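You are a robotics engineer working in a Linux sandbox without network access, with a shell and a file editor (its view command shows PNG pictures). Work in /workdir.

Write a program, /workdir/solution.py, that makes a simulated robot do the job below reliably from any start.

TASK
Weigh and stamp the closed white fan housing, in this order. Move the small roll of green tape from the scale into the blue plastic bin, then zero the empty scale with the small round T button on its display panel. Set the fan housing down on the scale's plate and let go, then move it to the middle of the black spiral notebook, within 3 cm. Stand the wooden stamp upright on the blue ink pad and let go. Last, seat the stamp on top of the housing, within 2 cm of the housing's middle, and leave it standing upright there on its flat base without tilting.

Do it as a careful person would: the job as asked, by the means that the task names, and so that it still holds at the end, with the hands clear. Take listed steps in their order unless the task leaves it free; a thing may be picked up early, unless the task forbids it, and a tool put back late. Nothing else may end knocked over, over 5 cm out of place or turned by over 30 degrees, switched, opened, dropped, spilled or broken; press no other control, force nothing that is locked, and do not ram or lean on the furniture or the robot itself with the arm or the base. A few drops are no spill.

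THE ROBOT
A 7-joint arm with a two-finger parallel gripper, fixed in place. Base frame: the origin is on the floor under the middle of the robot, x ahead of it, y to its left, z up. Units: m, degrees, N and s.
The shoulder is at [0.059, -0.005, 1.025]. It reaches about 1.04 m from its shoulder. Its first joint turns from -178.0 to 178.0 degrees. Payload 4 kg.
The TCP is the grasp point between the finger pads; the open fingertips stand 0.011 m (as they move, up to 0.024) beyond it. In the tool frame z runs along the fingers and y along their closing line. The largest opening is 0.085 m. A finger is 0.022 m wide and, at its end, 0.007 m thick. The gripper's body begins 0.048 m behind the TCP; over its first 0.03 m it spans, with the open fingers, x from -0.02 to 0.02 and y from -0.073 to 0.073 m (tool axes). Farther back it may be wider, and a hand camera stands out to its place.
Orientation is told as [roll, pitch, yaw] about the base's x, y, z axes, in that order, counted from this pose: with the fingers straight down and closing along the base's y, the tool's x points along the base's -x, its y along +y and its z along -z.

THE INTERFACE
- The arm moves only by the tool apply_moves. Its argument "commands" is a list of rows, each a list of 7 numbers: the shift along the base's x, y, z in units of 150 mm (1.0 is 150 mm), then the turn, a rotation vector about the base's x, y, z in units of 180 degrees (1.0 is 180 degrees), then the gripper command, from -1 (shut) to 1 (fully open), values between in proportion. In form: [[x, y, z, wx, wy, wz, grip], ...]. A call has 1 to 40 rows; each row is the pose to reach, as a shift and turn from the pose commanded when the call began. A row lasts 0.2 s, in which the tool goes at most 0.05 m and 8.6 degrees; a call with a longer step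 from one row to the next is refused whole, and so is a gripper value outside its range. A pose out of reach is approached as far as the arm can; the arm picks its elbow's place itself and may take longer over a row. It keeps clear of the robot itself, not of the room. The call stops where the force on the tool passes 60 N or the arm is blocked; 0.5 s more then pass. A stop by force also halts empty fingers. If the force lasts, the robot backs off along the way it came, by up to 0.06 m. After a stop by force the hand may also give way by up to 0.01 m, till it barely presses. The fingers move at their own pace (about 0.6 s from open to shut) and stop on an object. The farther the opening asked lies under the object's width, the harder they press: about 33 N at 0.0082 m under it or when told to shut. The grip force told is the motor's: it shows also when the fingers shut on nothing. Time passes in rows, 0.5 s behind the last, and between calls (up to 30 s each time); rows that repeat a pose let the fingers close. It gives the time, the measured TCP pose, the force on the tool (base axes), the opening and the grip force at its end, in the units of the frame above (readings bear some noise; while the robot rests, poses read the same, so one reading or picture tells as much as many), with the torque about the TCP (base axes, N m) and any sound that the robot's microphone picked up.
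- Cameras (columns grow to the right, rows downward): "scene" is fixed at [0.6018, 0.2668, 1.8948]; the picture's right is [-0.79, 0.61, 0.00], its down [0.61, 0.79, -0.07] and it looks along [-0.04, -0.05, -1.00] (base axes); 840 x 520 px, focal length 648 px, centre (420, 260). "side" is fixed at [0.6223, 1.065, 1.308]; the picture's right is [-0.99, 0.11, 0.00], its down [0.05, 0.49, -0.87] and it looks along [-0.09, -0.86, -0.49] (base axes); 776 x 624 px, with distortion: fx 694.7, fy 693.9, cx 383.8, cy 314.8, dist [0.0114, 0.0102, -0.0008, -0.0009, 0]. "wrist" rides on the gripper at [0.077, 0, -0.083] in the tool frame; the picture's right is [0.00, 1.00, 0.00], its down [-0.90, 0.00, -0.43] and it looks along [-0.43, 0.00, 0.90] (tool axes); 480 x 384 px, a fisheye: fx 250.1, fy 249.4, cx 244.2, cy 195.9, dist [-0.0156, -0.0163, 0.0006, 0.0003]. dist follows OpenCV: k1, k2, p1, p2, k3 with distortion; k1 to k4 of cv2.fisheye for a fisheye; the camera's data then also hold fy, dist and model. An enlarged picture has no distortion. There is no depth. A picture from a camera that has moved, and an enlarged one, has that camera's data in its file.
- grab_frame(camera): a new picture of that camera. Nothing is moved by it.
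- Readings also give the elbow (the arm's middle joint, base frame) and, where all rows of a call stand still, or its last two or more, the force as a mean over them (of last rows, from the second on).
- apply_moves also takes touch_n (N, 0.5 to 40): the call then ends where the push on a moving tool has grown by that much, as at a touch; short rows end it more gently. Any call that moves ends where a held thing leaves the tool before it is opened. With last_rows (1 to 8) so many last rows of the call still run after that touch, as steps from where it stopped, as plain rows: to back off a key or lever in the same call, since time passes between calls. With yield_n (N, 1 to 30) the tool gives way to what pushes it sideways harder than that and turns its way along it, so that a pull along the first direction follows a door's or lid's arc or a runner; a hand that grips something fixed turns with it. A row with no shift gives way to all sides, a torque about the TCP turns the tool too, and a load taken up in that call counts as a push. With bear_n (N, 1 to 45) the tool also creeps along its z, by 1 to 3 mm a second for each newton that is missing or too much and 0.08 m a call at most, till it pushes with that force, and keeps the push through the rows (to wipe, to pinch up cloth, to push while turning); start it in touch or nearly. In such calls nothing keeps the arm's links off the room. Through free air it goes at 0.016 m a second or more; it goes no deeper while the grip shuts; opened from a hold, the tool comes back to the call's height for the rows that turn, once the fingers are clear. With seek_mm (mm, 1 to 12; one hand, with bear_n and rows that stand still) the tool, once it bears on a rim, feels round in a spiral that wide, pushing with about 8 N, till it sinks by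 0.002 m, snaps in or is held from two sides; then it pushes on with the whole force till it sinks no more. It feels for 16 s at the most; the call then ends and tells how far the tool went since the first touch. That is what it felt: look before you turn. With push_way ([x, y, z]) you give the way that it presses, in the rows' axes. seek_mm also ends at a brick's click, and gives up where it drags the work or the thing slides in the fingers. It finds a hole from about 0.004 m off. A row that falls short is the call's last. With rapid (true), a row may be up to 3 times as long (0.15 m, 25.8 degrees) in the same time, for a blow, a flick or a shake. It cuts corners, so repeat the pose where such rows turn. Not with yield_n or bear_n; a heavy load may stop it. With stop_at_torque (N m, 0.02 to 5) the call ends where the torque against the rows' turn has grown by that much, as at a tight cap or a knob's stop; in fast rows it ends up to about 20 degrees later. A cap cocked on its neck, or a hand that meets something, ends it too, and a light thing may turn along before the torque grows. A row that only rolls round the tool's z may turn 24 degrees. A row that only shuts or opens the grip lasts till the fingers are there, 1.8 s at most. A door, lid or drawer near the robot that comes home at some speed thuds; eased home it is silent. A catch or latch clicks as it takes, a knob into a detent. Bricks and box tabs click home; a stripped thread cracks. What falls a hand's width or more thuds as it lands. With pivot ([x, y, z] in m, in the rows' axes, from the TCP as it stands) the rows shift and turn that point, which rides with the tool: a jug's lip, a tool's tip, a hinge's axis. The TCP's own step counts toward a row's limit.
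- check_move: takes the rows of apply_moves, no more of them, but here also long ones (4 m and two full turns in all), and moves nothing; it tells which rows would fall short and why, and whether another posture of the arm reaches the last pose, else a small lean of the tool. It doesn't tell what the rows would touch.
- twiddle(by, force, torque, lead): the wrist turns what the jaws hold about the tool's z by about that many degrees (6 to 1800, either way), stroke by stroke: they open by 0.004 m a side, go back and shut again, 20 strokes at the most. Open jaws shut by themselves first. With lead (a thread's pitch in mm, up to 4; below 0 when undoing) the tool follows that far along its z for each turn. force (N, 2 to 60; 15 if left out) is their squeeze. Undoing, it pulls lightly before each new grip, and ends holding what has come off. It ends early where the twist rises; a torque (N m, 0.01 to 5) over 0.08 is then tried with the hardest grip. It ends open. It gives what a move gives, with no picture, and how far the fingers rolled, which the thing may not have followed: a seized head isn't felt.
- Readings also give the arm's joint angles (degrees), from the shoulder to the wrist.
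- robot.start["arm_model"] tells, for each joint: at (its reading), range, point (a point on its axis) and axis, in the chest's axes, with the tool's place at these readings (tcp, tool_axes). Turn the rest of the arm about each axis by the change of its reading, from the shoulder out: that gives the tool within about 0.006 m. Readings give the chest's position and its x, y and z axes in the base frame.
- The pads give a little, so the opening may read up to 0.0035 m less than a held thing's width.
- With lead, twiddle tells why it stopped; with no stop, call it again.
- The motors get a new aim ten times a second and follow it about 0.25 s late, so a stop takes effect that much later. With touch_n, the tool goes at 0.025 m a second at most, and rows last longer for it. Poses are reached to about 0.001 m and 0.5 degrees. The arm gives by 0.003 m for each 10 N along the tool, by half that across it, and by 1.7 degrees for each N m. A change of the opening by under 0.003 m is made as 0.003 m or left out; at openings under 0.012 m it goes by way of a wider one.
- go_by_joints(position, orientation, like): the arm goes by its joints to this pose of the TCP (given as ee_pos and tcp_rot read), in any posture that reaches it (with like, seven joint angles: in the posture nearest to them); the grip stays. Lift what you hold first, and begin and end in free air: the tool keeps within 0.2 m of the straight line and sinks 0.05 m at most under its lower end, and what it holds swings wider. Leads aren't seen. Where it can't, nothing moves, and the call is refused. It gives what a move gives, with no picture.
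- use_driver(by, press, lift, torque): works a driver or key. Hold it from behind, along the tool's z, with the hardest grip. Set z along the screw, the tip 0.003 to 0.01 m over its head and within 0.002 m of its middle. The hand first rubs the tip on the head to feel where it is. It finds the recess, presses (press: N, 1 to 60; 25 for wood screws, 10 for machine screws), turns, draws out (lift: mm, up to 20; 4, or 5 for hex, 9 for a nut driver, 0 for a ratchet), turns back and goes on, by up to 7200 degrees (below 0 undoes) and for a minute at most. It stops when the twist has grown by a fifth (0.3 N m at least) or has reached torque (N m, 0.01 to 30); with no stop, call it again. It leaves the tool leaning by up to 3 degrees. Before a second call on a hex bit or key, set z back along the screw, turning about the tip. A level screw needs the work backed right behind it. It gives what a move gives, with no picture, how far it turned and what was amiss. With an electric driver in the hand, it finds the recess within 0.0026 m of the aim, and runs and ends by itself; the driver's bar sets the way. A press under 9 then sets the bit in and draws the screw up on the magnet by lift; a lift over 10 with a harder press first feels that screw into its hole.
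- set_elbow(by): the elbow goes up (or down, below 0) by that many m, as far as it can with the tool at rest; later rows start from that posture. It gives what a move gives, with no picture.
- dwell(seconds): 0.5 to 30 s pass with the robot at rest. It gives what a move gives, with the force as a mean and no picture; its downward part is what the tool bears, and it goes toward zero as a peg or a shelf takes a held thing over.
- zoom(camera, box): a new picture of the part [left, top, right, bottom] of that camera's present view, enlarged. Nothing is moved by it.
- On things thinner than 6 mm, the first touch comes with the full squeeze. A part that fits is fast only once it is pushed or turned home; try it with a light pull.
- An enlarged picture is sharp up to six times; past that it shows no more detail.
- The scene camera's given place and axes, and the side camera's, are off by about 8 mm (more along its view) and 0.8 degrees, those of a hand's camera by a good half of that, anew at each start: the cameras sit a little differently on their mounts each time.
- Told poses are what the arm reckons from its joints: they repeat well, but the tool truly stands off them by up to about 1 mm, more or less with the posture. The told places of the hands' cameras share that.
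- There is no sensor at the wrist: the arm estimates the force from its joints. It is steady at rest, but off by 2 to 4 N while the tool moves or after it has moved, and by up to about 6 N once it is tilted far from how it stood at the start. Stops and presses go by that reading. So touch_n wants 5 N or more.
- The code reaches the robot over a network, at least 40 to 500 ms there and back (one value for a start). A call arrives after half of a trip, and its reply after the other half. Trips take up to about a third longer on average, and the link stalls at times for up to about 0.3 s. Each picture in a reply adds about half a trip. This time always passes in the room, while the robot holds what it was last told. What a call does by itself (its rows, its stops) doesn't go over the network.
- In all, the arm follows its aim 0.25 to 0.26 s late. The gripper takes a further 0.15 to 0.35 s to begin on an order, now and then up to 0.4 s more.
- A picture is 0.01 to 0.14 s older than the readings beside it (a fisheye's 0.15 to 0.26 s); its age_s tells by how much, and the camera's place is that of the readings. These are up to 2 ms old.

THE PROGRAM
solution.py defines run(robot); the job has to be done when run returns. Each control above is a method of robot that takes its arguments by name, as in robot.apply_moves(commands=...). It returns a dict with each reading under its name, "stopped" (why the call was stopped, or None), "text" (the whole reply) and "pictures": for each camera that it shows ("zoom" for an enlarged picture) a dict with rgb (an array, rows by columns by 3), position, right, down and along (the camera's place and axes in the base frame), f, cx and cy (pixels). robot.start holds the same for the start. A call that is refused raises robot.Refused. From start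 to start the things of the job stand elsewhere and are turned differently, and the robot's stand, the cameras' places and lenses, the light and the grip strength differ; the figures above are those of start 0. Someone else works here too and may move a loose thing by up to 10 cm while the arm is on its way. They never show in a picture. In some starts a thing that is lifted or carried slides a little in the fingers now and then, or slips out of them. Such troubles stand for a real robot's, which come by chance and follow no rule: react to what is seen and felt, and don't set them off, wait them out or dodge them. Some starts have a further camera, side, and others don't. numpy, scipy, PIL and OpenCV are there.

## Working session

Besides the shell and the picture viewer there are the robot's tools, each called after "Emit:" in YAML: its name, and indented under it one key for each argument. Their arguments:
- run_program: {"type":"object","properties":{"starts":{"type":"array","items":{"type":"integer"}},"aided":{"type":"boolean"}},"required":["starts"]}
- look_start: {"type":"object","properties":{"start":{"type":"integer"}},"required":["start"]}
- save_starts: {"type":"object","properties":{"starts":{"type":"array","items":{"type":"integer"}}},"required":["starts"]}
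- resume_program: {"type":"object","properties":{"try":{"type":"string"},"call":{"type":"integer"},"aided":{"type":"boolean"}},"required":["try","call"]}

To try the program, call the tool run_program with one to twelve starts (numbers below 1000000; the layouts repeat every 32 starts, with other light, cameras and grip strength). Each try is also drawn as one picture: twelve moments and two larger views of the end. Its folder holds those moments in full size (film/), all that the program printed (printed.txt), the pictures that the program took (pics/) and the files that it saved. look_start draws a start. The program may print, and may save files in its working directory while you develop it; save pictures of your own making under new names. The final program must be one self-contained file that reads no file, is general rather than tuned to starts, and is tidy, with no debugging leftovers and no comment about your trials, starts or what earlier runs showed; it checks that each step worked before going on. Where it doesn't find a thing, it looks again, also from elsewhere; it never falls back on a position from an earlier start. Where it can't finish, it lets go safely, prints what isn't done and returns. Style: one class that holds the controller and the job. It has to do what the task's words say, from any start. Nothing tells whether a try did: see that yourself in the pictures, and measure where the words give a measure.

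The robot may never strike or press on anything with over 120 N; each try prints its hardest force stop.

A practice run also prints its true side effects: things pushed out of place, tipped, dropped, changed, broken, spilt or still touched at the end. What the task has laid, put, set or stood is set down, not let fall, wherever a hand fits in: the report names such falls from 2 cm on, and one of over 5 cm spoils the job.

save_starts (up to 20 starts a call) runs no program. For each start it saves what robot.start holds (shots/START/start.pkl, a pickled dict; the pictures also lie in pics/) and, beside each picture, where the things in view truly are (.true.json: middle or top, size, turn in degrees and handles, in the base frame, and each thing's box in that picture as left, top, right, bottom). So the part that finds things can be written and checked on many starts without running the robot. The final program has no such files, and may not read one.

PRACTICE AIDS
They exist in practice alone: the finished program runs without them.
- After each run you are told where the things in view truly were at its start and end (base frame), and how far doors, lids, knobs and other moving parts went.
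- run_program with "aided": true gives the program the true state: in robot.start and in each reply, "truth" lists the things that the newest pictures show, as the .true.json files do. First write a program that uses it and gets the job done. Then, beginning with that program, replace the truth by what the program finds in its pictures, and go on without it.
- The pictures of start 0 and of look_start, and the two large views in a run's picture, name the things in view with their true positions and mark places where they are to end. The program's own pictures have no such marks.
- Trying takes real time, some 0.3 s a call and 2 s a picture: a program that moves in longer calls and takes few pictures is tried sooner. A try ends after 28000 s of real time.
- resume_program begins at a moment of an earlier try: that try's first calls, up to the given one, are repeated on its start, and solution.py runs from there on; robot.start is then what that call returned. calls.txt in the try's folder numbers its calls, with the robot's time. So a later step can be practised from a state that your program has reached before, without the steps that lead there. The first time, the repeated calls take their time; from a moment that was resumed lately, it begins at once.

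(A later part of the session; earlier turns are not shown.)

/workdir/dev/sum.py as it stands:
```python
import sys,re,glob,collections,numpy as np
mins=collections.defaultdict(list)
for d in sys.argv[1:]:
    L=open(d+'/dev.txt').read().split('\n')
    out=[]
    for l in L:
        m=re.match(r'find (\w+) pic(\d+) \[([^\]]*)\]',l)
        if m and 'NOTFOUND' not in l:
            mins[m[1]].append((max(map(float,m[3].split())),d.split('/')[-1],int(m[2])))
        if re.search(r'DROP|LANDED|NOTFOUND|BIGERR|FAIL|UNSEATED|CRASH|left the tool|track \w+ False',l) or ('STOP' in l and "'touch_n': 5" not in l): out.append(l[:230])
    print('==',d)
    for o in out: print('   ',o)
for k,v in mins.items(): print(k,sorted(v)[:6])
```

Emit:
run_program:
  starts: [140,141,142,143,144,145,146,147,148,149,150,151]
  aided: true

```text
start 140: the program ran to its end; ended at 272 s after 122 calls; force stops 0; side effects: none; picture: runs/023_start140/film.png
truly, at the start (base frame, m): insulating tape middle [0.564, 0.494, 0.787], turned -45.0 degrees; parts bin middle [0.386, 0.745, 0.793], turned -44.0 degrees; bench scale tare button middle [0.529, 0.381, 0.779], slid to -0.0 (shut 0.0, open 0.002); closed fan housing middle [0.204, 0.663, 0.773], turned -45.0 degrees; bench scale pan top [0.564, 0.494, 0.778], turned -45.0 degrees; log book middle [0.034, 0.583, 0.766], turned -13.0 degrees; rubber stamp middle [0.229, 0.496, 0.798], turned -45.0 degrees; ink pad top [0.413, 0.271, 0.774], turned 2.0 degrees; ink pad middle [0.411, 0.307, 0.768], turned 2.0 degrees
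truly, at the end (base frame, m): insulating tape middle [0.376, 0.73, 0.773], turned 68.0 degrees; parts bin middle [0.386, 0.745, 0.793], turned -44.0 degrees; bench scale tare button middle [0.529, 0.381, 0.779], slid to -0.0 (shut 0.0, open 0.002); closed fan housing middle [0.036, 0.583, 0.786], turned -103.0 degrees; bench scale pan top [0.564, 0.494, 0.778], turned -45.0 degrees; log book middle [0.034, 0.583, 0.766], turned -13.0 degrees; rubber stamp middle [0.039, 0.575, 0.837], turned -103.0 degrees; ink pad top [0.413, 0.271, 0.774], turned 2.0 degrees; fan wheel middle [0.026, 0.514, 0.785], turned to 0.3 degrees (shut 0.0, open 360.0); battery lead middle [0.078, 0.872, 0.762]; lot card middle [-0.177, 0.813, 0.761], turned -45.0 degrees; green-ringed battery plug middle [0.14, 0.887, 0.762], turned -8.0 degrees; battery lead middle [0.003, 0.926, 0.762]
truly, parts that move: bench scale tare button slides from 0 (shut) to 2 (open) mm: -0 at the start, -0 to 2 on the way, -0 at the end; fan wheel turns from 0 (shut) to 360 (open) degrees: 0 at the start, 0 to 0.6 on the way, 0.3 at the end; speed dial turns from -50 (shut) to 50 (open) degrees: 0 at the start, 0 to 0 on the way, 0 at the end; reset button slides from 0 (shut) to 4 (open) mm: -0 at the start, -0 to -0 on the way, -0 at the end; emergency stop slides from 0 (shut) to 5 (open) mm: 0 at the start, 0 to 0 on the way, 0 at the end; packing carton left flap turns from 0 (shut) to 130 (open) degrees: 100 at the start, 100 to 100 on the way, 100 at the end; stop button slides from 0 (shut) to 4 (open) mm: -0 at the start, -0 to -0 on the way, -0 at the end; start button slides from 0 (shut) to 4 (open) mm: -0 at the start, -0 to -0 on the way, -0 at the end
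The job is done.

start 141: the program ran to its end; ended at 267 s after 126 calls; force stops 0; side effects: none; picture: runs/023_start141/film.png
truly, at the start (base frame, m): insulating tape middle [0.493, 0.564, 0.787], turned -45.0 degrees; parts bin middle [0.386, 0.751, 0.793], turned 42.0 degrees; bench scale tare button middle [0.459, 0.452, 0.779], slid to -0.0 (shut 0.0, open 0.002); closed fan housing middle [0.207, 0.645, 0.773], turned -45.0 degrees; bench scale pan top [0.493, 0.564, 0.778], turned -45.0 degrees; log book middle [0.014, 0.595, 0.766], turned -57.0 degrees; rubber stamp middle [0.313, 0.651, 0.798], turned -45.0 degrees; ink pad top [0.273, 0.36, 0.774], turned 36.0 degrees; packing carton front flap middle [0.751, 0.356, 0.896], turned to 105.0 degrees (shut 0.0, open 130.0); ink pad middle [0.252, 0.389, 0.768], turned 36.0 degrees
truly, at the end (base frame, m): insulating tape middle [0.397, 0.736, 0.773], turned -48.0 degrees; parts bin middle [0.386, 0.751, 0.793], turned 42.0 degrees; bench scale tare button middle [0.459, 0.452, 0.779], slid to -0.0 (shut 0.0, open 0.002); closed fan housing middle [0.014, 0.595, 0.786], turned -132.0 degrees; bench scale pan top [0.493, 0.564, 0.778], turned -45.0 degrees; log book middle [0.014, 0.595, 0.766], turned -57.0 degrees; rubber stamp middle [0.013, 0.589, 0.837], turned -132.0 degrees; ink pad top [0.273, 0.36, 0.774], turned 36.0 degrees; fan wheel middle [-0.029, 0.54, 0.785], turned to 2.1 degrees (shut 0.0, open 360.0); ink pad middle [0.252, 0.389, 0.768], turned 36.0 degrees; battery lead middle [0.007, 0.943, 0.762]
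truly, parts that move: bench scale tare button slides from 0 (shut) to 2 (open) mm: -0 at the start, -0 to 2 on the way, -0 at the end; packing carton front flap turns from 0 (shut) to 130 (open) degrees: 105 at the start, 105 to 105 on the way, 105 at the end; fan wheel turns from 0 (shut) to 360 (open) degrees: 0 at the start, 0 to 2.1 on the way, 2.1 at the end; reset button slides from 0 (shut) to 4 (open) mm: -0 at the start, -0 to -0 on the way, -0 at the end; emergency stop slides from 0 (shut) to 5 (open) mm: 0 at the start, 0 to 0 on the way, 0 at the end; speed dial turns from -50 (shut) to 50 (open) degrees: 0 at the start, 0 to 0 on the way, 0 at the end; packing carton left flap turns from 0 (shut) to 130 (open) degrees: 100 at the start, 100 to 100 on the way, 100 at the end; stop button slides from 0 (shut) to 4 (open) mm: -0 at the start, -0 to -0 on the way, -0 at the end
The job is done.

start 142: the program ran to its end; ended at 285 s after 136 calls; force stops 0; side effects: none; picture: runs/023_start142/film.png
truly, at the start (base frame, m): insulating tape middle [0.529, 0.529, 0.787], turned -45.0 degrees; parts bin middle [0.309, 0.647, 0.793], turned 73.0 degrees; bench scale tare button middle [0.494, 0.417, 0.779], slid to -0.0 (shut 0.0, open 0.002); closed fan housing middle [0.129, 0.799, 0.773], turned -45.0 degrees; bench scale pan top [0.529, 0.529, 0.778], turned -45.0 degrees; log book middle [0.03, 0.62, 0.766], turned -123.0 degrees; rubber stamp middle [0.229, 0.376, 0.798], turned -45.0 degrees; ink pad top [0.345, 0.25, 0.774], turned 60.0 degrees; ink pad middle [0.313, 0.268, 0.768], turned 60.0 degrees; bench scale middle [0.516, 0.516, 0.769], turned -45.0 degrees
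truly, at the end (base frame, m): insulating tape middle [0.328, 0.642, 0.773], turned 4.0 degrees; parts bin middle [0.309, 0.647, 0.793], turned 73.0 degrees; bench scale tare button middle [0.494, 0.417, 0.779], slid to -0.0 (shut 0.0, open 0.002); closed fan housing middle [0.031, 0.619, 0.786], turned -33.0 degrees; bench scale pan top [0.529, 0.529, 0.778], turned -45.0 degrees; log book middle [0.03, 0.62, 0.766], turned -123.0 degrees; rubber stamp middle [0.039, 0.619, 0.837], turned -33.0 degrees; ink pad top [0.345, 0.25, 0.774], turned 60.0 degrees; fan wheel middle [0.093, 0.587, 0.785], turned to 0.2 degrees (shut 0.0, open 360.0); battery lead middle [0.042, 0.908, 0.762]; green-ringed battery plug middle [0.105, 0.922, 0.762], turned -8.0 degrees; lot card middle [-0.212, 0.848, 0.761], turned -45.0 degrees; battery lead middle [-0.033, 0.961, 0.762]
truly, parts that move: bench scale tare button slides from 0 (shut) to 2 (open) mm: -0 at the start, -0 to 2 on the way, -0 at the end; speed dial turns from -50 (shut) to 50 (open) degrees: 0 at the start, 0 to 0 on the way, 0 at the end; reset button slides from 0 (shut) to 4 (open) mm: -0 at the start, -0 to -0 on the way, -0 at the end; emergency stop slides from 0 (shut) to 5 (open) mm: 0 at the start, 0 to 0 on the way, 0 at the end; packing carton left flap turns from 0 (shut) to 130 (open) degrees: 100 at the start, 100 to 100 on the way, 100 at the end; stop button slides from 0 (shut) to 4 (open) mm: -0 at the start, -0 to -0 on the way, -0 at the end; start button slides from 0 (shut) to 4 (open) mm: -0 at the start, -0 to -0 on the way, -0 at the end; main switch turns from 0 (shut) to 90 (open) degrees: 0 at the start, 0 to 0 on the way, 0 at the end
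The job is done.

start 143: the program ran to its end; ended at 350 s after 143 calls; force stops 0; side effects: none; picture: runs/023_start143/film.png
truly, at the start (base frame, m): insulating tape middle [0.67, 0.317, 0.787], turned -45.0 degrees; parts bin middle [0.426, 0.476, 0.793], turned -133.0 degrees; bench scale tare button middle [0.636, 0.205, 0.779], slid to -0.0 (shut 0.0, open 0.002); closed fan housing middle [0.36, 0.726, 0.773], turned -45.0 degrees; bench scale pan top [0.67, 0.317, 0.778], turned -45.0 degrees; log book middle [0.157, 0.52, 0.766], turned -135.0 degrees; rubber stamp middle [0.531, 0.222, 0.798], turned -45.0 degrees; ink pad top [0.348, 0.284, 0.774], turned 2.0 degrees; bench scale middle [0.657, 0.304, 0.769], turned -45.0 degrees; ink pad middle [0.347, 0.32, 0.768], turned 2.0 degrees
truly, at the end (base frame, m): insulating tape middle [0.433, 0.47, 0.773], turned -16.0 degrees; parts bin middle [0.426, 0.476, 0.793], turned -133.0 degrees; bench scale tare button middle [0.636, 0.205, 0.779], slid to -0.0 (shut 0.0, open 0.002); closed fan housing middle [0.157, 0.519, 0.786], turned -45.0 degrees; bench scale pan top [0.67, 0.317, 0.778], turned -45.0 degrees; log book middle [0.157, 0.52, 0.766], turned -135.0 degrees; rubber stamp middle [0.164, 0.518, 0.837], turned 135.0 degrees; ink pad top [0.348, 0.284, 0.774], turned 2.0 degrees; fan wheel middle [0.21, 0.474, 0.785], turned to -1.6 degrees (shut 0.0, open 360.0); battery lead middle [0.184, 0.696, 0.762]; green-ringed battery plug middle [0.246, 0.71, 0.762], turned -8.0 degrees; white-ringed battery plug middle [0.139, 0.748, 0.762], turned 65.0 degrees; ink pad middle [0.347, 0.32, 0.768], turned 2.0 degrees; battery lead middle [0.109, 0.749, 0.762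]; lot card middle [-0.071, 0.636, 0.761], turned -45.0 degrees; green-ringed battery middle [0.251, 0.789, 0.769], turned -132.0 degrees
truly, parts that move: bench scale tare button slides from 0 (shut) to 2 (open) mm: -0 at the start, -0 to 2 on the way, -0 at the end; reset button slides from 0 (shut) to 4 (open) mm: -0 at the start, -0 to -0 on the way, -0 at the end; emergency stop slides from 0 (shut) to 5 (open) mm: 0 at the start, 0 to 0 on the way, 0 at the end; packing carton left flap turns from 0 (shut) to 130 (open) degrees: 100 at the start, 100 to 100 on the way, 100 at the end; speed dial turns from -50 (shut) to 50 (open) degrees: 0 at the start, 0 to 0 on the way, 0 at the end; stop button slides from 0 (shut) to 4 (open) mm: -0 at the start, -0 to -0 on the way, -0 at the end; start button slides from 0 (shut) to 4 (open) mm: -0 at the start, -0 to -0 on the way, -0 at the end; main switch turns from 0 (shut) to 90 (open) degrees: 0 at the start, 0 to 0 on the way, 0 at the end
The housing slipped out of the fingers.
The job is done.

start 144: the program ran to its end; ended at 281 s after 130 calls; force stops 0; side effects: none; picture: runs/023_start144/film.png
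truly, at the start (base frame, m): insulating tape middle [0.748, 0.0, 0.787], turned -90.0 degrees; parts bin middle [0.65, 0.233, 0.793], turned 173.0 degrees; bench scale tare button middle [0.644, -0.055, 0.779], slid to -0.0 (shut 0.0, open 0.002); closed fan housing middle [0.675, 0.464, 0.773], turned -90.0 degrees; bench scale pan top [0.748, 0.0, 0.778], turned -90.0 degrees; log book middle [0.46, 0.555, 0.766], turned -10.0 degrees; rubber stamp middle [0.517, 0.234, 0.798], turned -90.0 degrees; ink pad top [0.456, -0.069, 0.774], turned -25.0 degrees; ink pad middle [0.472, -0.036, 0.768], turned -25.0 degrees; bench scale middle [0.73, 0.0, 0.769], turned -90.0 degrees; packing carton front flap middle [0.783, -0.33, 0.896], turned to 105.0 degrees (shut 0.0, open 130.0)
truly, at the end (base frame, m): insulating tape middle [0.65, 0.225, 0.773], turned -85.0 degrees; parts bin middle [0.65, 0.233, 0.793], turned 173.0 degrees; bench scale tare button middle [0.644, -0.055, 0.779], slid to -0.0 (shut 0.0, open 0.002); closed fan housing middle [0.462, 0.554, 0.786], turned -100.0 degrees; bench scale pan top [0.748, 0.0, 0.778], turned -90.0 degrees; log book middle [0.46, 0.555, 0.766], turned -10.0 degrees; rubber stamp middle [0.465, 0.548, 0.837], turned -100.0 degrees; ink pad top [0.456, -0.069, 0.774], turned -25.0 degrees; fan wheel middle [0.456, 0.485, 0.785], turned to 0.5 degrees (shut 0.0, open 360.0); lot card middle [0.45, 0.75, 0.761], turned -90.0 degrees; battery lead middle [0.672, 0.612, 0.762]; battery lead middle [0.657, 0.703, 0.762]; white-ringed battery plug middle [0.677, 0.68, 0.762], turned 20.0 degrees; green-ringed battery plug middle [0.727, 0.578, 0.762], turned -53.0 degrees; battery lead middle [0.661, 0.799, 0.762]; green-ringed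 battery middle [0.785, 0.63, 0.769], turned -177.0 degrees
truly, parts that move: bench scale tare button slides from 0 (shut) to 2 (open) mm: -0 at the start, -0 to 2 on the way, -0 at the end; packing carton front flap turns from 0 (shut) to 130 (open) degrees: 105 at the start, 105 to 105 on the way, 105 at the end; speed dial turns from -50 (shut) to 50 (open) degrees: 0 at the start, 0 to 0 on the way, 0 at the end; stop button slides from 0 (shut) to 4 (open) mm: -0 at the start, -0 to -0 on the way, -0 at the end; packing carton left flap turns from 0 (shut) to 130 (open) degrees: 100 at the start, 100 to 100 on the way, 100 at the end; start button slides from 0 (shut) to 4 (open) mm: -0 at the start, -0 to -0 on the way, -0 at the end; main switch turns from 0 (shut) to 90 (open) degrees: 0 at the start, 0 to 0 on the way, 0 at the end; fan wheel turns from 0 (shut) to 360 (open) degrees: 0 at the start, 0 to 0.7 on the way, 0.5 at the end
The job is done.

start 145: the program ran to its end; ended at 306 s after 135 calls; force stops 0; side effects: none; picture: runs/023_start145/film.png
truly, at the start (base frame, m): insulating tape middle [0.748, 0.0, 0.787], turned -90.0 degrees; parts bin middle [0.669, 0.216, 0.793], turned -114.0 degrees; bench scale tare button middle [0.644, -0.055, 0.779], slid to -0.0 (shut 0.0, open 0.002); closed fan housing middle [0.711, 0.418, 0.773], turned -90.0 degrees; bench scale pan top [0.748, 0.0, 0.778], turned -90.0 degrees; log book middle [0.421, 0.483, 0.766], turned 20.0 degrees; rubber stamp middle [0.356, 0.038, 0.798], turned -90.0 degrees; ink pad top [0.441, -0.03, 0.774], turned 178.0 degrees; ink pad middle [0.44, -0.066, 0.768], turned 178.0 degrees; fan wheel middle [0.716, 0.349, 0.772], turned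 to -0.0 degrees (shut 0.0, open 360.0)
truly, at the end (base frame, m): insulating tape middle [0.676, 0.214, 0.773], turned -53.0 degrees; parts bin middle [0.669, 0.216, 0.793], turned -114.0 degrees; bench scale tare button middle [0.644, -0.055, 0.779], slid to -0.0 (shut 0.0, open 0.002); closed fan housing middle [0.424, 0.483, 0.786], turned -70.0 degrees; bench scale pan top [0.748, 0.0, 0.778], turned -90.0 degrees; log book middle [0.421, 0.483, 0.766], turned 20.0 degrees; rubber stamp middle [0.43, 0.479, 0.837], turned -70.0 degrees; ink pad top [0.441, -0.03, 0.774], turned 178.0 degrees; fan wheel middle [0.452, 0.419, 0.785], turned to 0.2 degrees (shut 0.0, open 360.0); lot card middle [0.45, 0.75, 0.761], turned -90.0 degrees; battery lead middle [0.672, 0.612, 0.762]; green-ringed battery plug middle [0.727, 0.578, 0.762], turned -53.0 degrees; battery lead middle [0.657, 0.702, 0.762]; white-ringed battery plug middle [0.677, 0.68, 0.762], turned 20.0 degrees
truly, parts that move: bench scale tare button slides from 0 (shut) to 2 (open) mm: -0 at the start, -0 to 2 on the way, -0 at the end; fan wheel turns from 0 (shut) to 360 (open) degrees: -0 at the start, -0 to 0.8 on the way, 0.2 at the end; packing carton left flap turns from 0 (shut) to 130 (open) degrees: 100 at the start, 100 to 100 on the way, 100 at the end; speed dial turns from -50 (shut) to 50 (open) degrees: 0 at the start, 0 to 0 on the way, 0 at the end; start button slides from 0 (shut) to 4 (open) mm: -0 at the start, -0 to -0 on the way, -0 at the end; main switch turns from 0 (shut) to 90 (open) degrees: 0 at the start, 0 to 0 on the way, 0 at the end; packing carton front flap turns from 0 (shut) to 130 (open) degrees: 105 at the start, 105 to 105 on the way, 105 at the end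; run button slides from 0 (shut) to 4 (open) mm: -0 at the start, -0 to -0 on the way, -0 at the end
The job is done.

start 146: the program ran to its end; ended at 285 s after 122 calls; force stops 0; side effects: none; picture: runs/023_start146/film.png
truly, at the start (base frame, m): insulating tape middle [0.493, 0.494, 0.787], turned -45.0 degrees; parts bin middle [0.471, 0.716, 0.793], turned -39.0 degrees; bench scale tare button middle [0.459, 0.381, 0.779], slid to -0.0 (shut 0.0, open 0.002); closed fan housing middle [0.179, 0.809, 0.773], turned -45.0 degrees; bench scale pan top [0.493, 0.494, 0.778], turned -45.0 degrees; log book middle [0.002, 0.528, 0.766], turned 34.0 degrees; rubber stamp middle [0.254, 0.458, 0.798], turned -45.0 degrees; ink pad top [0.171, 0.328, 0.774], turned -82.0 degrees; ink pad middle [0.207, 0.333, 0.768], turned -82.0 degrees; bench scale middle [0.481, 0.481, 0.769], turned -45.0 degrees
truly, at the end (base frame, m): insulating tape middle [0.456, 0.72, 0.773], turned -23.0 degrees; parts bin middle [0.471, 0.716, 0.793], turned -39.0 degrees; bench scale tare button middle [0.459, 0.381, 0.779], slid to -0.0 (shut 0.0, open 0.002); closed fan housing middle [0.004, 0.529, 0.786], turned -55.0 degrees; bench scale pan top [0.493, 0.494, 0.778], turned -45.0 degrees; log book middle [0.002, 0.528, 0.766], turned 34.0 degrees; rubber stamp middle [0.01, 0.526, 0.837], turned -55.0 degrees; ink pad top [0.171, 0.328, 0.774], turned -82.0 degrees; fan wheel middle [0.048, 0.475, 0.785], turned to 0.4 degrees (shut 0.0, open 360.0); ink pad middle [0.207, 0.333, 0.768], turned -82.0 degrees; battery lead middle [0.007, 0.872, 0.762]; green-ringed battery plug middle [0.069, 0.887, 0.762], turned -8.0 degrees; lot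 card middle [-0.248, 0.813, 0.761], turned -45.0 degrees
truly, parts that move: bench scale tare button slides from 0 (shut) to 2 (open) mm: -0 at the start, -0 to 2 on the way, -0 at the end; packing carton front flap turns from 0 (shut) to 130 (open) degrees: 105 at the start, 105 to 105 on the way, 105 at the end; packing carton left flap turns from 0 (shut) to 130 (open) degrees: 100 at the start, 100 to 100 on the way, 100 at the end; speed dial turns from -50 (shut) to 50 (open) degrees: 0 at the start, 0 to 0 on the way, 0 at the end; emergency stop slides from 0 (shut) to 5 (open) mm: 0 at the start, 0 to 0 on the way, 0 at the end; reset button slides from 0 (shut) to 4 (open) mm: -0 at the start, -0 to -0 on the way, -0 at the end; stop button slides from 0 (shut) to 4 (open) mm: -0 at the start, -0 to -0 on the way, -0 at the end; start button slides from 0 (shut) to 4 (open) mm: -0 at the start, -0 to -0 on the way, -0 at the end
The job is done.

start 147: the program ran to its end; ended at 248 s after 123 calls; force stops 0; side effects: none; picture: runs/023_start147/film.png
truly, at the start (base frame, m): insulating tape middle [0.529, 0.529, 0.787], turned -45.0 degrees; parts bin middle [0.371, 0.643, 0.793], turned 40.0 degrees; bench scale tare button middle [0.494, 0.417, 0.779], slid to -0.0 (shut 0.0, open 0.002); closed fan housing middle [0.178, 0.78, 0.773], turned -45.0 degrees; bench scale pan top [0.529, 0.529, 0.778], turned -45.0 degrees; log book middle [0.018, 0.573, 0.766], turned 31.0 degrees; rubber stamp middle [0.208, 0.623, 0.798], turned -45.0 degrees; ink pad top [0.231, 0.47, 0.774], turned -105.0 degrees
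truly, at the end (base frame, m): insulating tape middle [0.364, 0.651, 0.773], turned -40.0 degrees; parts bin middle [0.371, 0.643, 0.793], turned 40.0 degrees; bench scale tare button middle [0.494, 0.417, 0.779], slid to -0.0 (shut 0.0, open 0.002); closed fan housing middle [0.019, 0.574, 0.786], turned -59.0 degrees; bench scale pan top [0.529, 0.529, 0.778], turned -45.0 degrees; log book middle [0.018, 0.573, 0.766], turned 31.0 degrees; rubber stamp middle [0.026, 0.57, 0.837], turned -60.0 degrees; ink pad top [0.231, 0.47, 0.774], turned -105.0 degrees; fan wheel middle [0.059, 0.517, 0.785], turned to 0.5 degrees (shut 0.0, open 360.0); ink pad middle [0.265, 0.461, 0.768], turned -105.0 degrees; battery lead middle [0.042, 0.908, 0.762]; lot card middle [-0.212, 0.848, 0.761], turned -45.0 degrees; green-ringed battery plug middle [0.105, 0.922, 0.762], turned -8.0 degrees
truly, parts that move: bench scale tare button slides from 0 (shut) to 2 (open) mm: -0 at the start, -0 to 2 on the way, -0 at the end; packing carton left flap turns from 0 (shut) to 130 (open) degrees: 100 at the start, 100 to 100 on the way, 100 at the end; reset button slides from 0 (shut) to 4 (open) mm: -0 at the start, -0 to -0 on the way, -0 at the end; emergency stop slides from 0 (shut) to 5 (open) mm: 0 at the start, 0 to 0 on the way, 0 at the end; speed dial turns from -50 (shut) to 50 (open) degrees: 0 at the start, 0 to 0 on the way, 0 at the end; stop button slides from 0 (shut) to 4 (open) mm: -0 at the start, -0 to -0 on the way, -0 at the end; start button slides from 0 (shut) to 4 (open) mm: -0 at the start, -0 to -0 on the way, -0 at the end; fan wheel turns from 0 (shut) to 360 (open) degrees: 0 at the start, -0.1 to 0.5 on the way, 0.5 at the end
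The job is done.

start 148: the program ran to its end; ended at 288 s after 123 calls; force stops 0; side effects: none; picture: runs/023_start148/film.png
truly, at the start (base frame, m): insulating tape middle [0.564, 0.494, 0.787], turned -45.0 degrees; parts bin middle [0.511, 0.722, 0.793], turned 104.0 degrees; bench scale tare button middle [0.529, 0.381, 0.779], slid to -0.0 (shut 0.0, open 0.002); closed fan housing middle [0.33, 0.58, 0.773], turned -45.0 degrees; bench scale pan top [0.564, 0.494, 0.778], turned -45.0 degrees; log book middle [0.063, 0.557, 0.766], turned 133.0 degrees; rubber stamp middle [0.2, 0.49, 0.798], turned -45.0 degrees; ink pad top [0.263, 0.359, 0.774], turned -60.0 degrees
truly, at the end (base frame, m): insulating tape middle [0.498, 0.726, 0.773], turned -39.0 degrees; parts bin middle [0.511, 0.722, 0.793], turned 104.0 degrees; bench scale tare button middle [0.529, 0.381, 0.779], slid to -0.0 (shut 0.0, open 0.002); closed fan housing middle [0.061, 0.556, 0.786], turned -141.0 degrees; bench scale pan top [0.564, 0.494, 0.778], turned -45.0 degrees; log book middle [0.063, 0.557, 0.766], turned 133.0 degrees; rubber stamp middle [0.058, 0.55, 0.837], turned -141.0 degrees; ink pad top [0.263, 0.359, 0.774], turned -60.0 degrees; fan wheel middle [0.011, 0.507, 0.785], turned to 3.7 degrees (shut 0.0, open 360.0); ink pad middle [0.294, 0.377, 0.768], turned -60.0 degrees; battery lead middle [0.078, 0.872, 0.762]; lot card middle [-0.177, 0.813, 0.761], turned -45.0 degrees; battery lead middle [0.003, 0.926, 0.762]
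truly, parts that move: bench scale tare button slides from 0 (shut) to 2 (open) mm: -0 at the start, -0 to 2 on the way, -0 at the end; fan wheel turns from 0 (shut) to 360 (open) degrees: 0 at the start, 0 to 3.7 on the way, 3.7 at the end; speed dial turns from -50 (shut) to 50 (open) degrees: 0 at the start, 0 to 0 on the way, 0 at the end; emergency stop slides from 0 (shut) to 5 (open) mm: 0 at the start, 0 to 0 on the way, 0 at the end; reset button slides from 0 (shut) to 4 (open) mm: -0 at the start, -0 to -0 on the way, -0 at the end; packing carton left flap turns from 0 (shut) to 130 (open) degrees: 100 at the start, 100 to 100 on the way, 100 at the end; stop button slides from 0 (shut) to 4 (open) mm: -0 at the start, -0 to -0 on the way, -0 at the end; main switch turns from 0 (shut) to 90 (open) degrees: 0 at the start, 0 to 0 on the way, 0 at the end
The job is done.

start 149: the program ran to its end; ended at 336 s after 148 calls; force stops 0; side effects: none; picture: runs/023_start149/film.png
truly, at the start (base frame, m): insulating tape middle [0.698, -0.05, 0.787], turned -90.0 degrees; parts bin middle [0.529, 0.192, 0.793], turned -38.0 degrees; bench scale tare button middle [0.594, -0.105, 0.779], slid to -0.0 (shut 0.0, open 0.002); closed fan housing middle [0.676, 0.369, 0.773], turned -90.0 degrees; bench scale pan top [0.698, -0.05, 0.778], turned -90.0 degrees; log book middle [0.402, 0.471, 0.766], turned -8.0 degrees; rubber stamp middle [0.329, -0.033, 0.798], turned -90.0 degrees; ink pad top [0.352, 0.082, 0.774], turned -2.0 degrees; ink pad middle [0.353, 0.118, 0.768], turned -2.0 degrees
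truly, at the end (base frame, m): insulating tape middle [0.534, 0.199, 0.773], turned -92.0 degrees; parts bin middle [0.529, 0.192, 0.793], turned -38.0 degrees; bench scale tare button middle [0.594, -0.105, 0.779], slid to -0.0 (shut 0.0, open 0.002); closed fan housing middle [0.404, 0.471, 0.786], turned -98.0 degrees; bench scale pan top [0.698, -0.05, 0.778], turned -90.0 degrees; log book middle [0.402, 0.471, 0.766], turned -8.0 degrees; rubber stamp middle [0.407, 0.464, 0.837], turned 82.0 degrees; ink pad top [0.352, 0.082, 0.774], turned -2.0 degrees; fan wheel middle [0.399, 0.401, 0.785], turned to -0.1 degrees (shut 0.0, open 360.0); lot card middle [0.4, 0.7, 0.761], turned -90.0 degrees; battery lead middle [0.622, 0.562, 0.762]; green-ringed battery plug middle [0.677, 0.528, 0.762], turned -53.0 degrees; battery lead middle [0.607, 0.653, 0.762]; white-ringed battery plug middle [0.627, 0.63, 0.762], turned 20.0 degrees; ink pad middle [0.353, 0.118, 0.768], turned -2.0 degrees
truly, parts that move: bench scale tare button slides from 0 (shut) to 2 (open) mm: -0 at the start, -0 to 2 on the way, -0 at the end; packing carton left flap turns from 0 (shut) to 130 (open) degrees: 100 at the start, 100 to 100 on the way, 100 at the end; packing carton front flap turns from 0 (shut) to 130 (open) degrees: 105 at the start, 105 to 105 on the way, 105 at the end; fan wheel turns from 0 (shut) to 360 (open) degrees: 0 at the start, -0.2 to 0.5 on the way, -0.1 at the end; run button slides from 0 (shut) to 4 (open) mm: -0 at the start, -0 to -0 on the way, -0 at the end; mode dial turns from -60 (shut) to 60 (open) degrees: -60 at the start, -60 to -60 on the way, -60 at the end; power switch turns from 0 (shut) to 90 (open) degrees: 0 at the start, 0 to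 0 on the way, 0 at the end; stop button slides from 0 (shut) to 4 (open) mm: -0 at the start, -0 to -0 on the way, -0 at the end
Stopped: the stamp was not found. Not done: seat the stamp on the housing.

start 150: the program ran to its end; ended at 283 s after 123 calls; force stops 0; side effects: none; picture: runs/023_start150/film.png
truly, at the start (base frame, m): insulating tape middle [0.564, 0.494, 0.787], turned -45.0 degrees; parts bin middle [0.343, 0.614, 0.793], turned -156.0 degrees; bench scale tare button middle [0.529, 0.381, 0.779], slid to -0.0 (shut 0.0, open 0.002); closed fan housing middle [0.14, 0.739, 0.773], turned -45.0 degrees; bench scale pan top [0.564, 0.494, 0.778], turned -45.0 degrees; log book middle [0.014, 0.597, 0.766], turned -150.0 degrees; rubber stamp middle [0.213, 0.426, 0.798], turned -45.0 degrees; ink pad top [0.396, 0.33, 0.774], turned 129.0 degrees
truly, at the end (base frame, m): insulating tape middle [0.347, 0.605, 0.773], turned -75.0 degrees; parts bin middle [0.343, 0.614, 0.793], turned -156.0 degrees; bench scale tare button middle [0.529, 0.381, 0.779], slid to -0.0 (shut 0.0, open 0.002); closed fan housing middle [0.015, 0.594, 0.786], turned -62.0 degrees; bench scale pan top [0.564, 0.494, 0.778], turned -45.0 degrees; log book middle [0.014, 0.597, 0.766], turned -150.0 degrees; rubber stamp middle [0.023, 0.59, 0.837], turned -62.0 degrees; ink pad top [0.396, 0.33, 0.774], turned 129.0 degrees; fan wheel middle [0.052, 0.535, 0.785], turned to 2.1 degrees (shut 0.0, open 360.0); battery lead middle [0.078, 0.872, 0.762]; lot card middle [-0.177, 0.813, 0.761], turned -45.0 degrees; battery lead middle [0.003, 0.926, 0.762]
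truly, parts that move: bench scale tare button slides from 0 (shut) to 2 (open) mm: -0 at the start, -0 to 2 on the way, -0 at the end; speed dial turns from -50 (shut) to 50 (open) degrees: 0 at the start, 0 to 0 on the way, 0 at the end; emergency stop slides from 0 (shut) to 5 (open) mm: 0 at the start, 0 to 0 on the way, 0 at the end; reset button slides from 0 (shut) to 4 (open) mm: -0 at the start, -0 to -0 on the way, -0 at the end; packing carton left flap turns from 0 (shut) to 130 (open) degrees: 100 at the start, 100 to 100 on the way, 100 at the end; stop button slides from 0 (shut) to 4 (open) mm: -0 at the start, -0 to -0 on the way, -0 at the end; start button slides from 0 (shut) to 4 (open) mm: -0 at the start, -0 to -0 on the way, -0 at the end; fan wheel turns from 0 (shut) to 360 (open) degrees: 0 at the start, 0 to 2.1 on the way, 2.1 at the end
The job is done.

start 151: the program ran to its end; ended at 319 s after 122 calls; force stops 0; side effects: none; picture: runs/023_start151/film.png
truly, at the start (base frame, m): insulating tape middle [0.698, 0.05, 0.787], turned -90.0 degrees; parts bin middle [0.731, 0.282, 0.793], turned 83.0 degrees; bench scale tare button middle [0.594, -0.005, 0.779], slid to -0.0 (shut 0.0, open 0.002); closed fan housing middle [0.611, 0.465, 0.773], turned -90.0 degrees; bench scale pan top [0.698, 0.05, 0.778], turned -90.0 degrees; log book middle [0.424, 0.58, 0.766], turned -146.0 degrees; rubber stamp middle [0.399, 0.212, 0.798], turned -90.0 degrees; ink pad top [0.413, 0.045, 0.774], turned -16.0 degrees; ink pad middle [0.423, 0.08, 0.768], turned -16.0 degrees; bench scale middle [0.68, 0.05, 0.769], turned -90.0 degrees
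truly, at the end (base frame, m): insulating tape middle [0.746, 0.27, 0.773], turned -24.0 degrees; parts bin middle [0.731, 0.282, 0.793], turned 83.0 degrees; bench scale tare button middle [0.594, -0.005, 0.779], slid to -0.0 (shut 0.0, open 0.002); closed fan housing middle [0.422, 0.579, 0.786], turned -71.0 degrees; bench scale pan top [0.698, 0.05, 0.778], turned -90.0 degrees; log book middle [0.424, 0.58, 0.766], turned -146.0 degrees; rubber stamp middle [0.427, 0.575, 0.837], turned -70.0 degrees; ink pad top [0.413, 0.045, 0.774], turned -16.0 degrees; fan wheel middle [0.45, 0.515, 0.785], turned to 0.0 degrees (shut 0.0, open 360.0); battery lead middle [0.622, 0.662, 0.762]; lot card middle [0.4, 0.8, 0.761], turned -90.0 degrees; green-ringed battery plug middle [0.677, 0.628, 0.762], turned -53.0 degrees; battery lead middle [0.607, 0.752, 0.762]; white-ringed battery plug middle [0.628, 0.73, 0.762], turned 20.0 degrees; green-ringed battery middle [0.735, 0.68, 0.769], turned -177.0 degrees; white-ringed battery middle [0.735, 0.765, 0.769], turned 180.0 degrees
truly, parts that move: bench scale tare button slides from 0 (shut) to 2 (open) mm: -0 at the start, -0 to 2 on the way, -0 at the end; fan wheel turns from 0 (shut) to 360 (open) degrees: 0 at the start, 0 to 0.6 on the way, 0 at the end; packing carton left flap turns from 0 (shut) to 130 (open) degrees: 100 at the start, 100 to 100 on the way, 100 at the end; reset button slides from 0 (shut) to 4 (open) mm: -0 at the start, -0 to -0 on the way, -0 at the end; emergency stop slides from 0 (shut) to 5 (open) mm: 0 at the start, 0 to 0 on the way, 0 at the end; speed dial turns from -50 (shut) to 50 (open) degrees: 0 at the start, 0 to 0 on the way, 0 at the end; stop button slides from 0 (shut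) to 4 (open) mm: -0 at the start, -0 to -0 on the way, -0 at the end; start button slides from 0 (shut) to 4 (open) mm: -0 at the start, -0 to -0 on the way, -0 at the end
The job is done.
```

```bash
cd /workdir; python dev/sum.py runs/023_start* | grep -v "'touch_n': 7} ee=.*w=0.0 " | cut -c1-220 | head -80; echo; grep -n -A70 "BRING stamp housing" runs/023_start149/dev.txt | cut -c1-240; cat dev/pics.py | head -30
```

```text
== runs/023_start140
== runs/023_start141
== runs/023_start142
    find pad pic0 [1.08 1.06 0.79] 6.9s NOTFOUND
      #15 t=48.4 n=13 {'touch_n': 8} ee=[0.5082, 0.5314, 0.8194] err=[-0.  -0.2 12.8] w=0.0368 F=[0.0, -0.6, 1.4] j=[49, 67, -2, 34, 2, 79, 33] STOP stopped in row 11: the force on the tool changed by as much as was aske
    pick tape PICKFAIL
== runs/023_start143
     1.03] 0.5s NOTFOUND
      #51 t=141.0 n=30  ee=[0.3734, 0.706, 0.8866] err=[-283.9  402.2   48.3] w=0.0 F=[-1.3, -0.1, -0.8] j=[63, 67, -18, 25, 18, 76, 65] STOP stopped in row 5: the held thing left the tool; the commanded pose is now the 
    put housing PUTFAIL
== runs/023_start144
    find stamp pic3 [-0.13] 0.1s NOTFOUND
    pick tape PICKFAIL
    find stamp pic7 [-0.12] 0.1s NOTFOUND
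== runs/023_start145
    find tape pic5 [1.07 1.   0.21 0.05] 0.1s NOTFOUND
    pick tape PICKFAIL
     -0.06] 2.3s NOTFOUND
== runs/023_start146
== runs/023_start147
    JOINTS FAIL {'position': [-0.07564927180975566, 0.39752533870414475, 1.06], 'orientation': [0, 0, -71.17151059755929], 'like': [108.82848940244068, 15, 0, 85, 0, 80, 0]} it found no way there; nothing moved
    find stamp pic3 [-0.07] 0.1s NOTFOUND
== runs/023_start148
    JOINTS FAIL {'position': [-0.05071095300689629, 0.40504575757905303, 1.06], 'orientation': [0, 0, -74.71636690873197], 'like': [105.28363309126803, 15, 0, 85, 0, 80, 0]} it found no way there; nothing moved
== runs/023_start149
     0.59 0.95 1.   0.88 0.88 1.02 1.06 0.91 0.69 1.03 0.83 1.08 0.49 1.26] 1.2s NOTFOUND
     0.38 0.47 0.57 0.47 0.48 0.51 0.54 0.7  0.4  0.52 0.4  0.6  0.28 0.77] 0.8s NOTFOUND
     0.48 0.64] 0.9s NOTFOUND
     0.8  0.84 0.84 0.91 0.95 0.81 0.7  1.07 0.59 0.8  0.6  1.15 0.84 1.01] 2.9s NOTFOUND
     0.84] 1.4s NOTFOUND
      0.31  0.25  0.04  0.18  0.1   0.76] 0.8s NOTFOUND
      0.45  0.52  0.66  0.27 -0.02  0.78] 1.4s NOTFOUND
      0.22  0.18  0.09  0.06  0.75] 0.8s NOTFOUND
     1.19] 1.5s NOTFOUND
     0.42 0.34] 0.8s NOTFOUND
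      0.48  0.39  0.43  0.38  0.84] 1.4s NOTFOUND
     0.32 0.38] 0.8s NOTFOUND
     1.08] 1.3s NOTFOUND
    CRASH standing down Traceback (most recent call last):
        r=super().confirm(n,t); log('confirm',n,t,r or 'UNSEATED',np.round((place(np.linalg.inv(s.where[t]),s.where[n][:3,3])-SEAT[t])*1000,1)); return r
== runs/023_start150
    JOINTS FAIL {'position': [-0.0422745211409708, 0.40735724165084525, 1.06], 'orientation': [0, 0, -75.906158381571], 'like': [104.093841618429, 15, 0, 85, 0, 80, 0]} it found no way there; nothing moved
      #3 t=20.9 n=15  ee=[-0.0408, 0.4002, 1.0656] err=[ 1.5 -7.2  5.6] w=0.0852 F=[-0.2, -1.3, -0.9] j=[92, 15, -16, 86, 4, 80, 11] STOP stopped in row 12: the arm was blocked (arm near the robot's body); the commanded 
== runs/023_start151
scale [(1.51, '023_start150', 16), (1.53, '023_start147', 10), (1.53, '023_start150', 10), (1.56, '023_start149', 1), (1.59, '023_start149', 18), (1.63, '023_start149', 11)]
notebook [(1.02, '023_start149', 23), (1.15, '023_start147', 23), (1.18, '023_start150', 23), (1.23, '023_start149', 25), (1.24, '023_start149', 39), (1.28, '023_start141', 23)]
pad [(1.32, '023_start151', 0), (1.55, '023_start145', 0), (1.55, '023_start147', 0), (1.56, '023_start148', 31), (1.56, '023_start149', 37), (1.57, '023_start143', 0)]
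bin [(1.38, '023_start147', 6), (1.49, '023_start150', 8), (1.51, '023_start149', 6), (1.51, '023_start150', 2), (1.52, '023_start147', 2), (1.57, '023_start149', 2)]
housing [(1.27, '023_start149', 21), (1.31, '023_start149', 17), (1.34, '023_start149', 22), (1.39, '023_start150', 17), (1.41, '023_start147', 17), (1.41, '023_start150', 21)]
tape [(1.42, '023_start149', 0), (1.53, '023_start145', 0), (1.59, '023_start151', 0), (1.67, '023_start142', 0), (1.7, '023_start149', 4), (1.71, '023_start144', 0)]

153:BRING stamp housing
154-  #107 t=242.2 n=5  ee=[0.3827, 0.4419, 0.9371] err=[-0.6 -0.4  0.3] w=0.0853 F=[0.9, 0.0, -0.1] j=[56, 37, 5, 74, -3, 69, 2]  
155-find housing pic40 [1.8  1.78 1.76 1.01 0.93 0.7  0.64 0.68 0.66 0.47 1.8 ] 1.3s at [0.4041 0.4706 0.7768] yaw -98 tilt 0 d=0.2 ERR [ 0.1 -0.4  3.3] truetilt 0
156-find bin pic41 [1.85 1.04 1.14 1.85] 0.3s at [0.5258 0.1865 0.761 ] yaw 142 tilt 0 d=0.0 ERR [-0.8 -2.4  1. ] truetilt 0
157-  #110 t=247.6 n=14  ee=[0.3168, 0.0719, 0.9348] err=[-0.  -0.   0.4] w=0.0853 F=[0.5, -0.6, 0.8] j=[33, 3, 19, 127, -1, 50, 2]  
158-find stamp pic42 [1.19 1.19 0.71 0.62 0.63 0.58 0.61 0.61 0.61 0.5  0.64 0.67 0.64 0.48
159- 0.46 0.66 0.69 0.7  0.71 0.63 0.55 0.81 0.62 1.05 0.69 0.78 0.75 1.19] 0.8s at [0.3502 0.0815 0.7743] yaw 172 tilt 0 d=0.5 ERR [ 0.2  0.5 -0.2] truetilt 0
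160-obstacles stamp 0
161-grasp stamp [0.    0.    0.075] head 180 lean [-0. -0.] 0.0s
162-  #112 t=250.8 n=8  ee=[0.3502, 0.0818, 0.9239] err=[ 0.   0.3 -0.2] w=0.0603 F=[0.2, -1.7, 0.9] j=[34, 9, 21, 123, -4, 49, -18]  
163-  #113 t=253.4 n=10 {'touch_n': 10} ee=[0.3503, 0.0816, 0.894] err=[ 0.1  0.1 -0.1] w=0.0603 F=[-0.6, -0.6, 1.9] j=[35, 12, 23, 126, -7, 43, -15]  
164-find stamp pic43 [1.6  1.6  1.22 0.9  0.91 0.79 0.82 0.85 0.85 0.73 0.91 0.76 0.79 0.85
165- 0.86 1.08 1.1  0.9  0.97 0.84 0.85 1.13 1.08 1.14 1.14 0.95 0.93 1.6 ] 0.9s at [0.3508 0.0813 0.7739] yaw 172 tilt 0 d=0.8 ERR [ 0.8  0.3 -0.6] truetilt 0
166-  #115 t=257.9 n=14 {'touch_n': 8} ee=[0.3512, 0.0813, 0.8487] err=[ 0.4 -0.   0. ] w=0.0603 F=[-0.9, -0.1, -0.4] j=[32, 19, 20, 130, -12, 33, -10]  
167-  #116 t=259.3 n=2  ee=[0.3513, 0.0814, 0.8489] err=[0.1 0.1 0.2] w=0.0296 F=[-1.1, 0.0, -0.1] j=[32, 19, 20, 130, -12, 33, -10]  
168-  #117 t=261.3 n=7  ee=[0.3508, 0.0808, 0.8689] err=[-0.5 -0.6  0. ] w=0.0296 F=[-0.6, 0.1, 0.0] j=[33, 16, 22, 128, -10, 37, -12]  
169-pick stamp True
170-detour [[0.35, 0.08, -7.8], [0.37, 0.09, -0.5], [0.39, 0.2, 35.55], [0.43, 0.31, 63.2], [0.42, 0.44, 80.86], [0.41, 0.46, 82.08]] 0.2s
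171-  #118 t=266.4 n=21  ee=[0.4073, 0.4653, 0.9067] err=[ 0.1  0.7 -0.1] w=0.0296 F=[1.6, -3.4, 1.4] j=[52, 43, -2, 68, 2, 69, 28]  
172-track stamp True 0.0 tilt 0
173-find housing pic44 [1.53 1.52 1.51 0.81 1.15 0.84 0.94 0.95 0.91 0.98 1.52] 1.3s at [0.4048 0.4701 0.7781] yaw -98 tilt 0 d=1.6 ERR [ 0.8 -0.9  4.6] truetilt 0
174-  #120 t=269.8 n=8 {'touch_n': 7} ee=[0.4072, 0.4641, 0.8883] err=[ 0.  -0.5 -0.5] w=0.0296 F=[0.6, 0.4, -0.3] j=[52, 44, -2, 70, 2, 66, 28]  
175-  #121 t=273.4 n=20 {'touch_n': 5} ee=[0.4074, 0.4649, 0.8736] err=[0.2 0.3 8.8] w=0.0296 F=[0.7, -0.3, 1.8] j=[52, 45, -2, 71, 2, 64, 28] STOP stopped in row 15: the force on the tool changed by as much as was asked; the commanded po 
176-  #122 t=274.8 n=2  ee=[0.4074, 0.4649, 0.8736] err=[0. 0. 0.] w=0.0603 F=[0.7, -0.2, 1.1] j=[52, 45, -2, 71, 2, 64, 28]  
177-  #123 t=277.0 n=8  ee=[0.4074, 0.4648, 0.9435] err=[ 0.  -0.1 -0.1] w=0.0603 F=[-1.2, 0.0, 0.6] j=[52, 42, -3, 65, 2, 74, 28]  
178-put stamp True
179-  #124 t=279.2 n=8  ee=[0.3868, 0.4361, 0.9603] err=[ 0.3 -0.3  0.1] w=0.0853 F=[-0.5, -0.6, 0.5] j=[55, 36, 4, 72, -2, 72, 2]  
180-find stamp pic45 [0.64 0.27 0.26 0.24 0.31 0.41 0.36 0.41 0.51 0.45 0.52 0.35 0.3  0.41
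181- 0.36 0.48 0.54 0.19 0.27 0.51 0.31 0.58 0.32 0.31 0.39 0.08 0.02 0.52
182- 0.48 0.64] 0.9s NOTFOUND
183-find stamp pic46 [1.27 1.16 1.12 0.94 0.89 0.95 0.97 0.75 0.76 0.76 0.86 0.77 0.73 0.86
184- 0.8  0.84 0.84 0.91 0.95 0.81 0.7  1.07 0.59 0.8  0.6  1.15 0.84 1.01] 2.9s NOTFOUND
185-find stamp pic47 [0.85 0.49 0.62 0.53 0.4  0.43 0.56 0.52 0.48 0.48 0.42 0.4  0.5  0.16
186- 0.49 0.17 0.7  0.58 0.74 0.74 0.67 0.59 0.63 0.53 0.68 0.41 0.52 0.38
187- 0.84] 1.4s NOTFOUND
188-  #128 t=289.4 n=20  ee=[0.4962, -0.1593, 1.0404] err=[-0.8 -0.4 -0.6] w=0.0853 F=[0.2, -1.2, -0.2] j=[2, 24, 34, 80, -13, 80, 12]  
189-find stamp pic48 [1.84 1.35 1.36 1.33 0.87 0.87 0.86 0.87 0.73 0.74 0.97 0.76 0.9  0.82
190- 0.82 0.82 1.02 1.03 1.21 1.22 0.98 0.97 1.19 0.98 0.93 0.56 1.13 0.97
191- 1.5 ] 2.9s at [0.4049 0.4603 0.8002] yaw -97 tilt 0 d=4.9 ERR [-2.1 -3.7  1.7] truetilt 0
192-  #130 t=297.2 n=20  ee=[0.3837, 0.4336, 0.9606] err=[-0.2  1.3  0.4] w=0.0853 F=[-0.5, -1.5, 0.2] j=[55, 35, 3, 73, -2, 72, 1]  
193-find stamp pic49 [ 0.77  0.31  0.32  0.29  0.34 -0.   -0.03  0.52  0.47  0.47  0.5   0.28
194-  0.11  0.37  0.37  0.45  0.24  0.37  0.37  0.46  0.46  0.26  0.13  0.43
195-  0.31  0.25  0.04  0.18  0.1   0.76] 0.8s NOTFOUND
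196-find stamp pic50 [ 0.78  0.52  0.61  0.36  0.29  0.52  0.52  0.48  0.46  0.49  0.47  0.5
197-  0.2   0.48  0.2   0.5   0.33  0.58  0.68  0.73  0.74  0.54  0.34  0.51
198-  0.45  0.52  0.66  0.27 -0.02  0.78] 1.4s NOTFOUND
199-  #133 t=302.9 n=13  ee=[0.5095, 0.1195, 1.0411] err=[ 0.3 -1.   0.1] w=0.0853 F=[1.1, 0.0, 0.0] j=[26, 22, 17, 80, -6, 78, 6]  
200-find stamp pic51 [1.84 1.34 1.35 1.33 0.86 0.87 0.8  0.82 0.74 0.75 1.   0.84 0.89 0.75
201- 0.87 0.84 1.02 1.03 1.2  1.21 1.   0.98 1.25 0.96 0.92 0.56 1.12 0.96
202- 1.84] 3.3s at [0.4048 0.4603 0.7999] yaw -97 tilt 0 d=0.3 ERR [-2.2 -3.7  1.4] truetilt 0
203-  #135 t=309.6 n=13  ee=[0.384, 0.4328, 0.9602] err=[0.2 0.5 0. ] w=0.0853 F=[0.3, -1.3, -0.4] j=[54, 35, 3, 73, -2, 72, 1]  
204-find stamp pic52 [ 0.49  0.54  0.29  0.27  0.36  0.24  0.43  0.44  0.44  0.49  0.24  0.19
205-  0.36  0.38  0.45  0.37  0.19  0.19  0.45 -0.12  0.4   0.37  0.35  0.36
206-  0.22  0.18  0.09  0.06  0.75] 0.8s NOTFOUND
207-find stamp pic53 [1.21 0.59 0.6  0.6  0.55 0.54 0.39 0.3  0.36 0.39 0.56 0.16 0.69 0.58
208- 0.52 0.19 0.69 0.74 0.64 0.6  0.82 0.76 0.8  0.44 0.82 0.35 0.68 0.32
209- 1.19] 1.5s NOTFOUND
210-  #138 t=314.6 n=8  ee=[0.359, 0.3561, 1.0411] err=[ 0.1 -0.2  0.1] w=0.0853 F=[1.6, 0.4, 1.3] j=[53, 22, 5, 80, -2, 78, 2]  
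211-find stamp pic54 [1.84 1.33 1.33 1.32 0.95 0.95 0.83 0.83 0.76 0.76 0.91 0.82 1.02 0.79
212- 0.87 0.89 1.   1.01 1.27 1.15 0.94 0.97 1.25 1.   1.09 0.66 0.82 0.64
213- 1.84] 3.0s at [0.4047 0.4604 0.7997] yaw -97 tilt 0 d=0.5 ERR [-2.3 -3.6  1.2] truetilt 0
214-  #140 t=320.0 n=8  ee=[0.3838, 0.433, 0.96] err=[ 0.1  0.6 -0.2] w=0.0853 F=[-0.1, -1.0, 1.7] j=[55, 35, 3, 73, -2, 72, 2]  
215-find stamp pic55 [0.71 0.23 0.28 0.24 0.23 0.49 0.54 0.46 0.52 0.45 0.41 0.22 0.11 0.34
216- 0.35 0.29 0.17 0.53 0.31 0.27 0.28 0.22 0.13 0.51 0.37 0.05 0.04 0.4
217- 0.42 0.34] 0.8s NOTFOUND
218-find stamp pic56 [ 0.85  0.41  0.5   0.5   0.47 -0.08  0.4   0.41  0.49  0.47  0.45  0.31
219-  0.51  0.21  0.18  0.29  0.58  0.66  0.75  0.75  0.53  0.29  0.62  0.38
220-  0.48  0.39  0.43  0.38  0.84] 1.4s NOTFOUND
221-  #143 t=325.5 n=12  ee=[0.1005, 0.4629, 1.0416] err=[-0.  -0.4  0.6] w=0.0853 F=[0.5, -1.1, 1.7] j=[80, 22, -8, 80, 4, 78, -3]  
222-find stamp pic57 [1.83 1.32 1.33 1.33 0.93 0.93 0.75 0.76 0.84 0.84 0.78 0.67 0.88 0.85
223- 0.97 0.85 1.   1.01 1.21 1.2  0.9  0.9  1.26 0.98 1.02 0.79 0.96 0.57
# usage: pics.py OUT run:pic run:pic ...
import pickle,sys,cv2,numpy as np,functools
@functools.lru_cache(None)
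def L(r): return pickle.load(open(f'runs/{r}/log.pkl','rb'))
ims=[]
for a in sys.argv[2:]:
    r,i=a.split(':'); e=L(r)[int(i)]
    im=cv2.resize(e['pic']['rgb'][:,:,::-1].copy(),(400,320),interpolation=cv2.INTER_AREA)
    cv2.putText(im,f"{a} {e['name']} {e['held'] or ''}",(3,14),0,0.5,(0,255,255),1); ims.append(im)
while len(ims)%4: ims.append(np.zeros_like(ims[0]))
cv2.imwrite(sys.argv[1],np.vstack([np.hstack(ims[i:i+4]) for i in range(0,len(ims),4)]))
```

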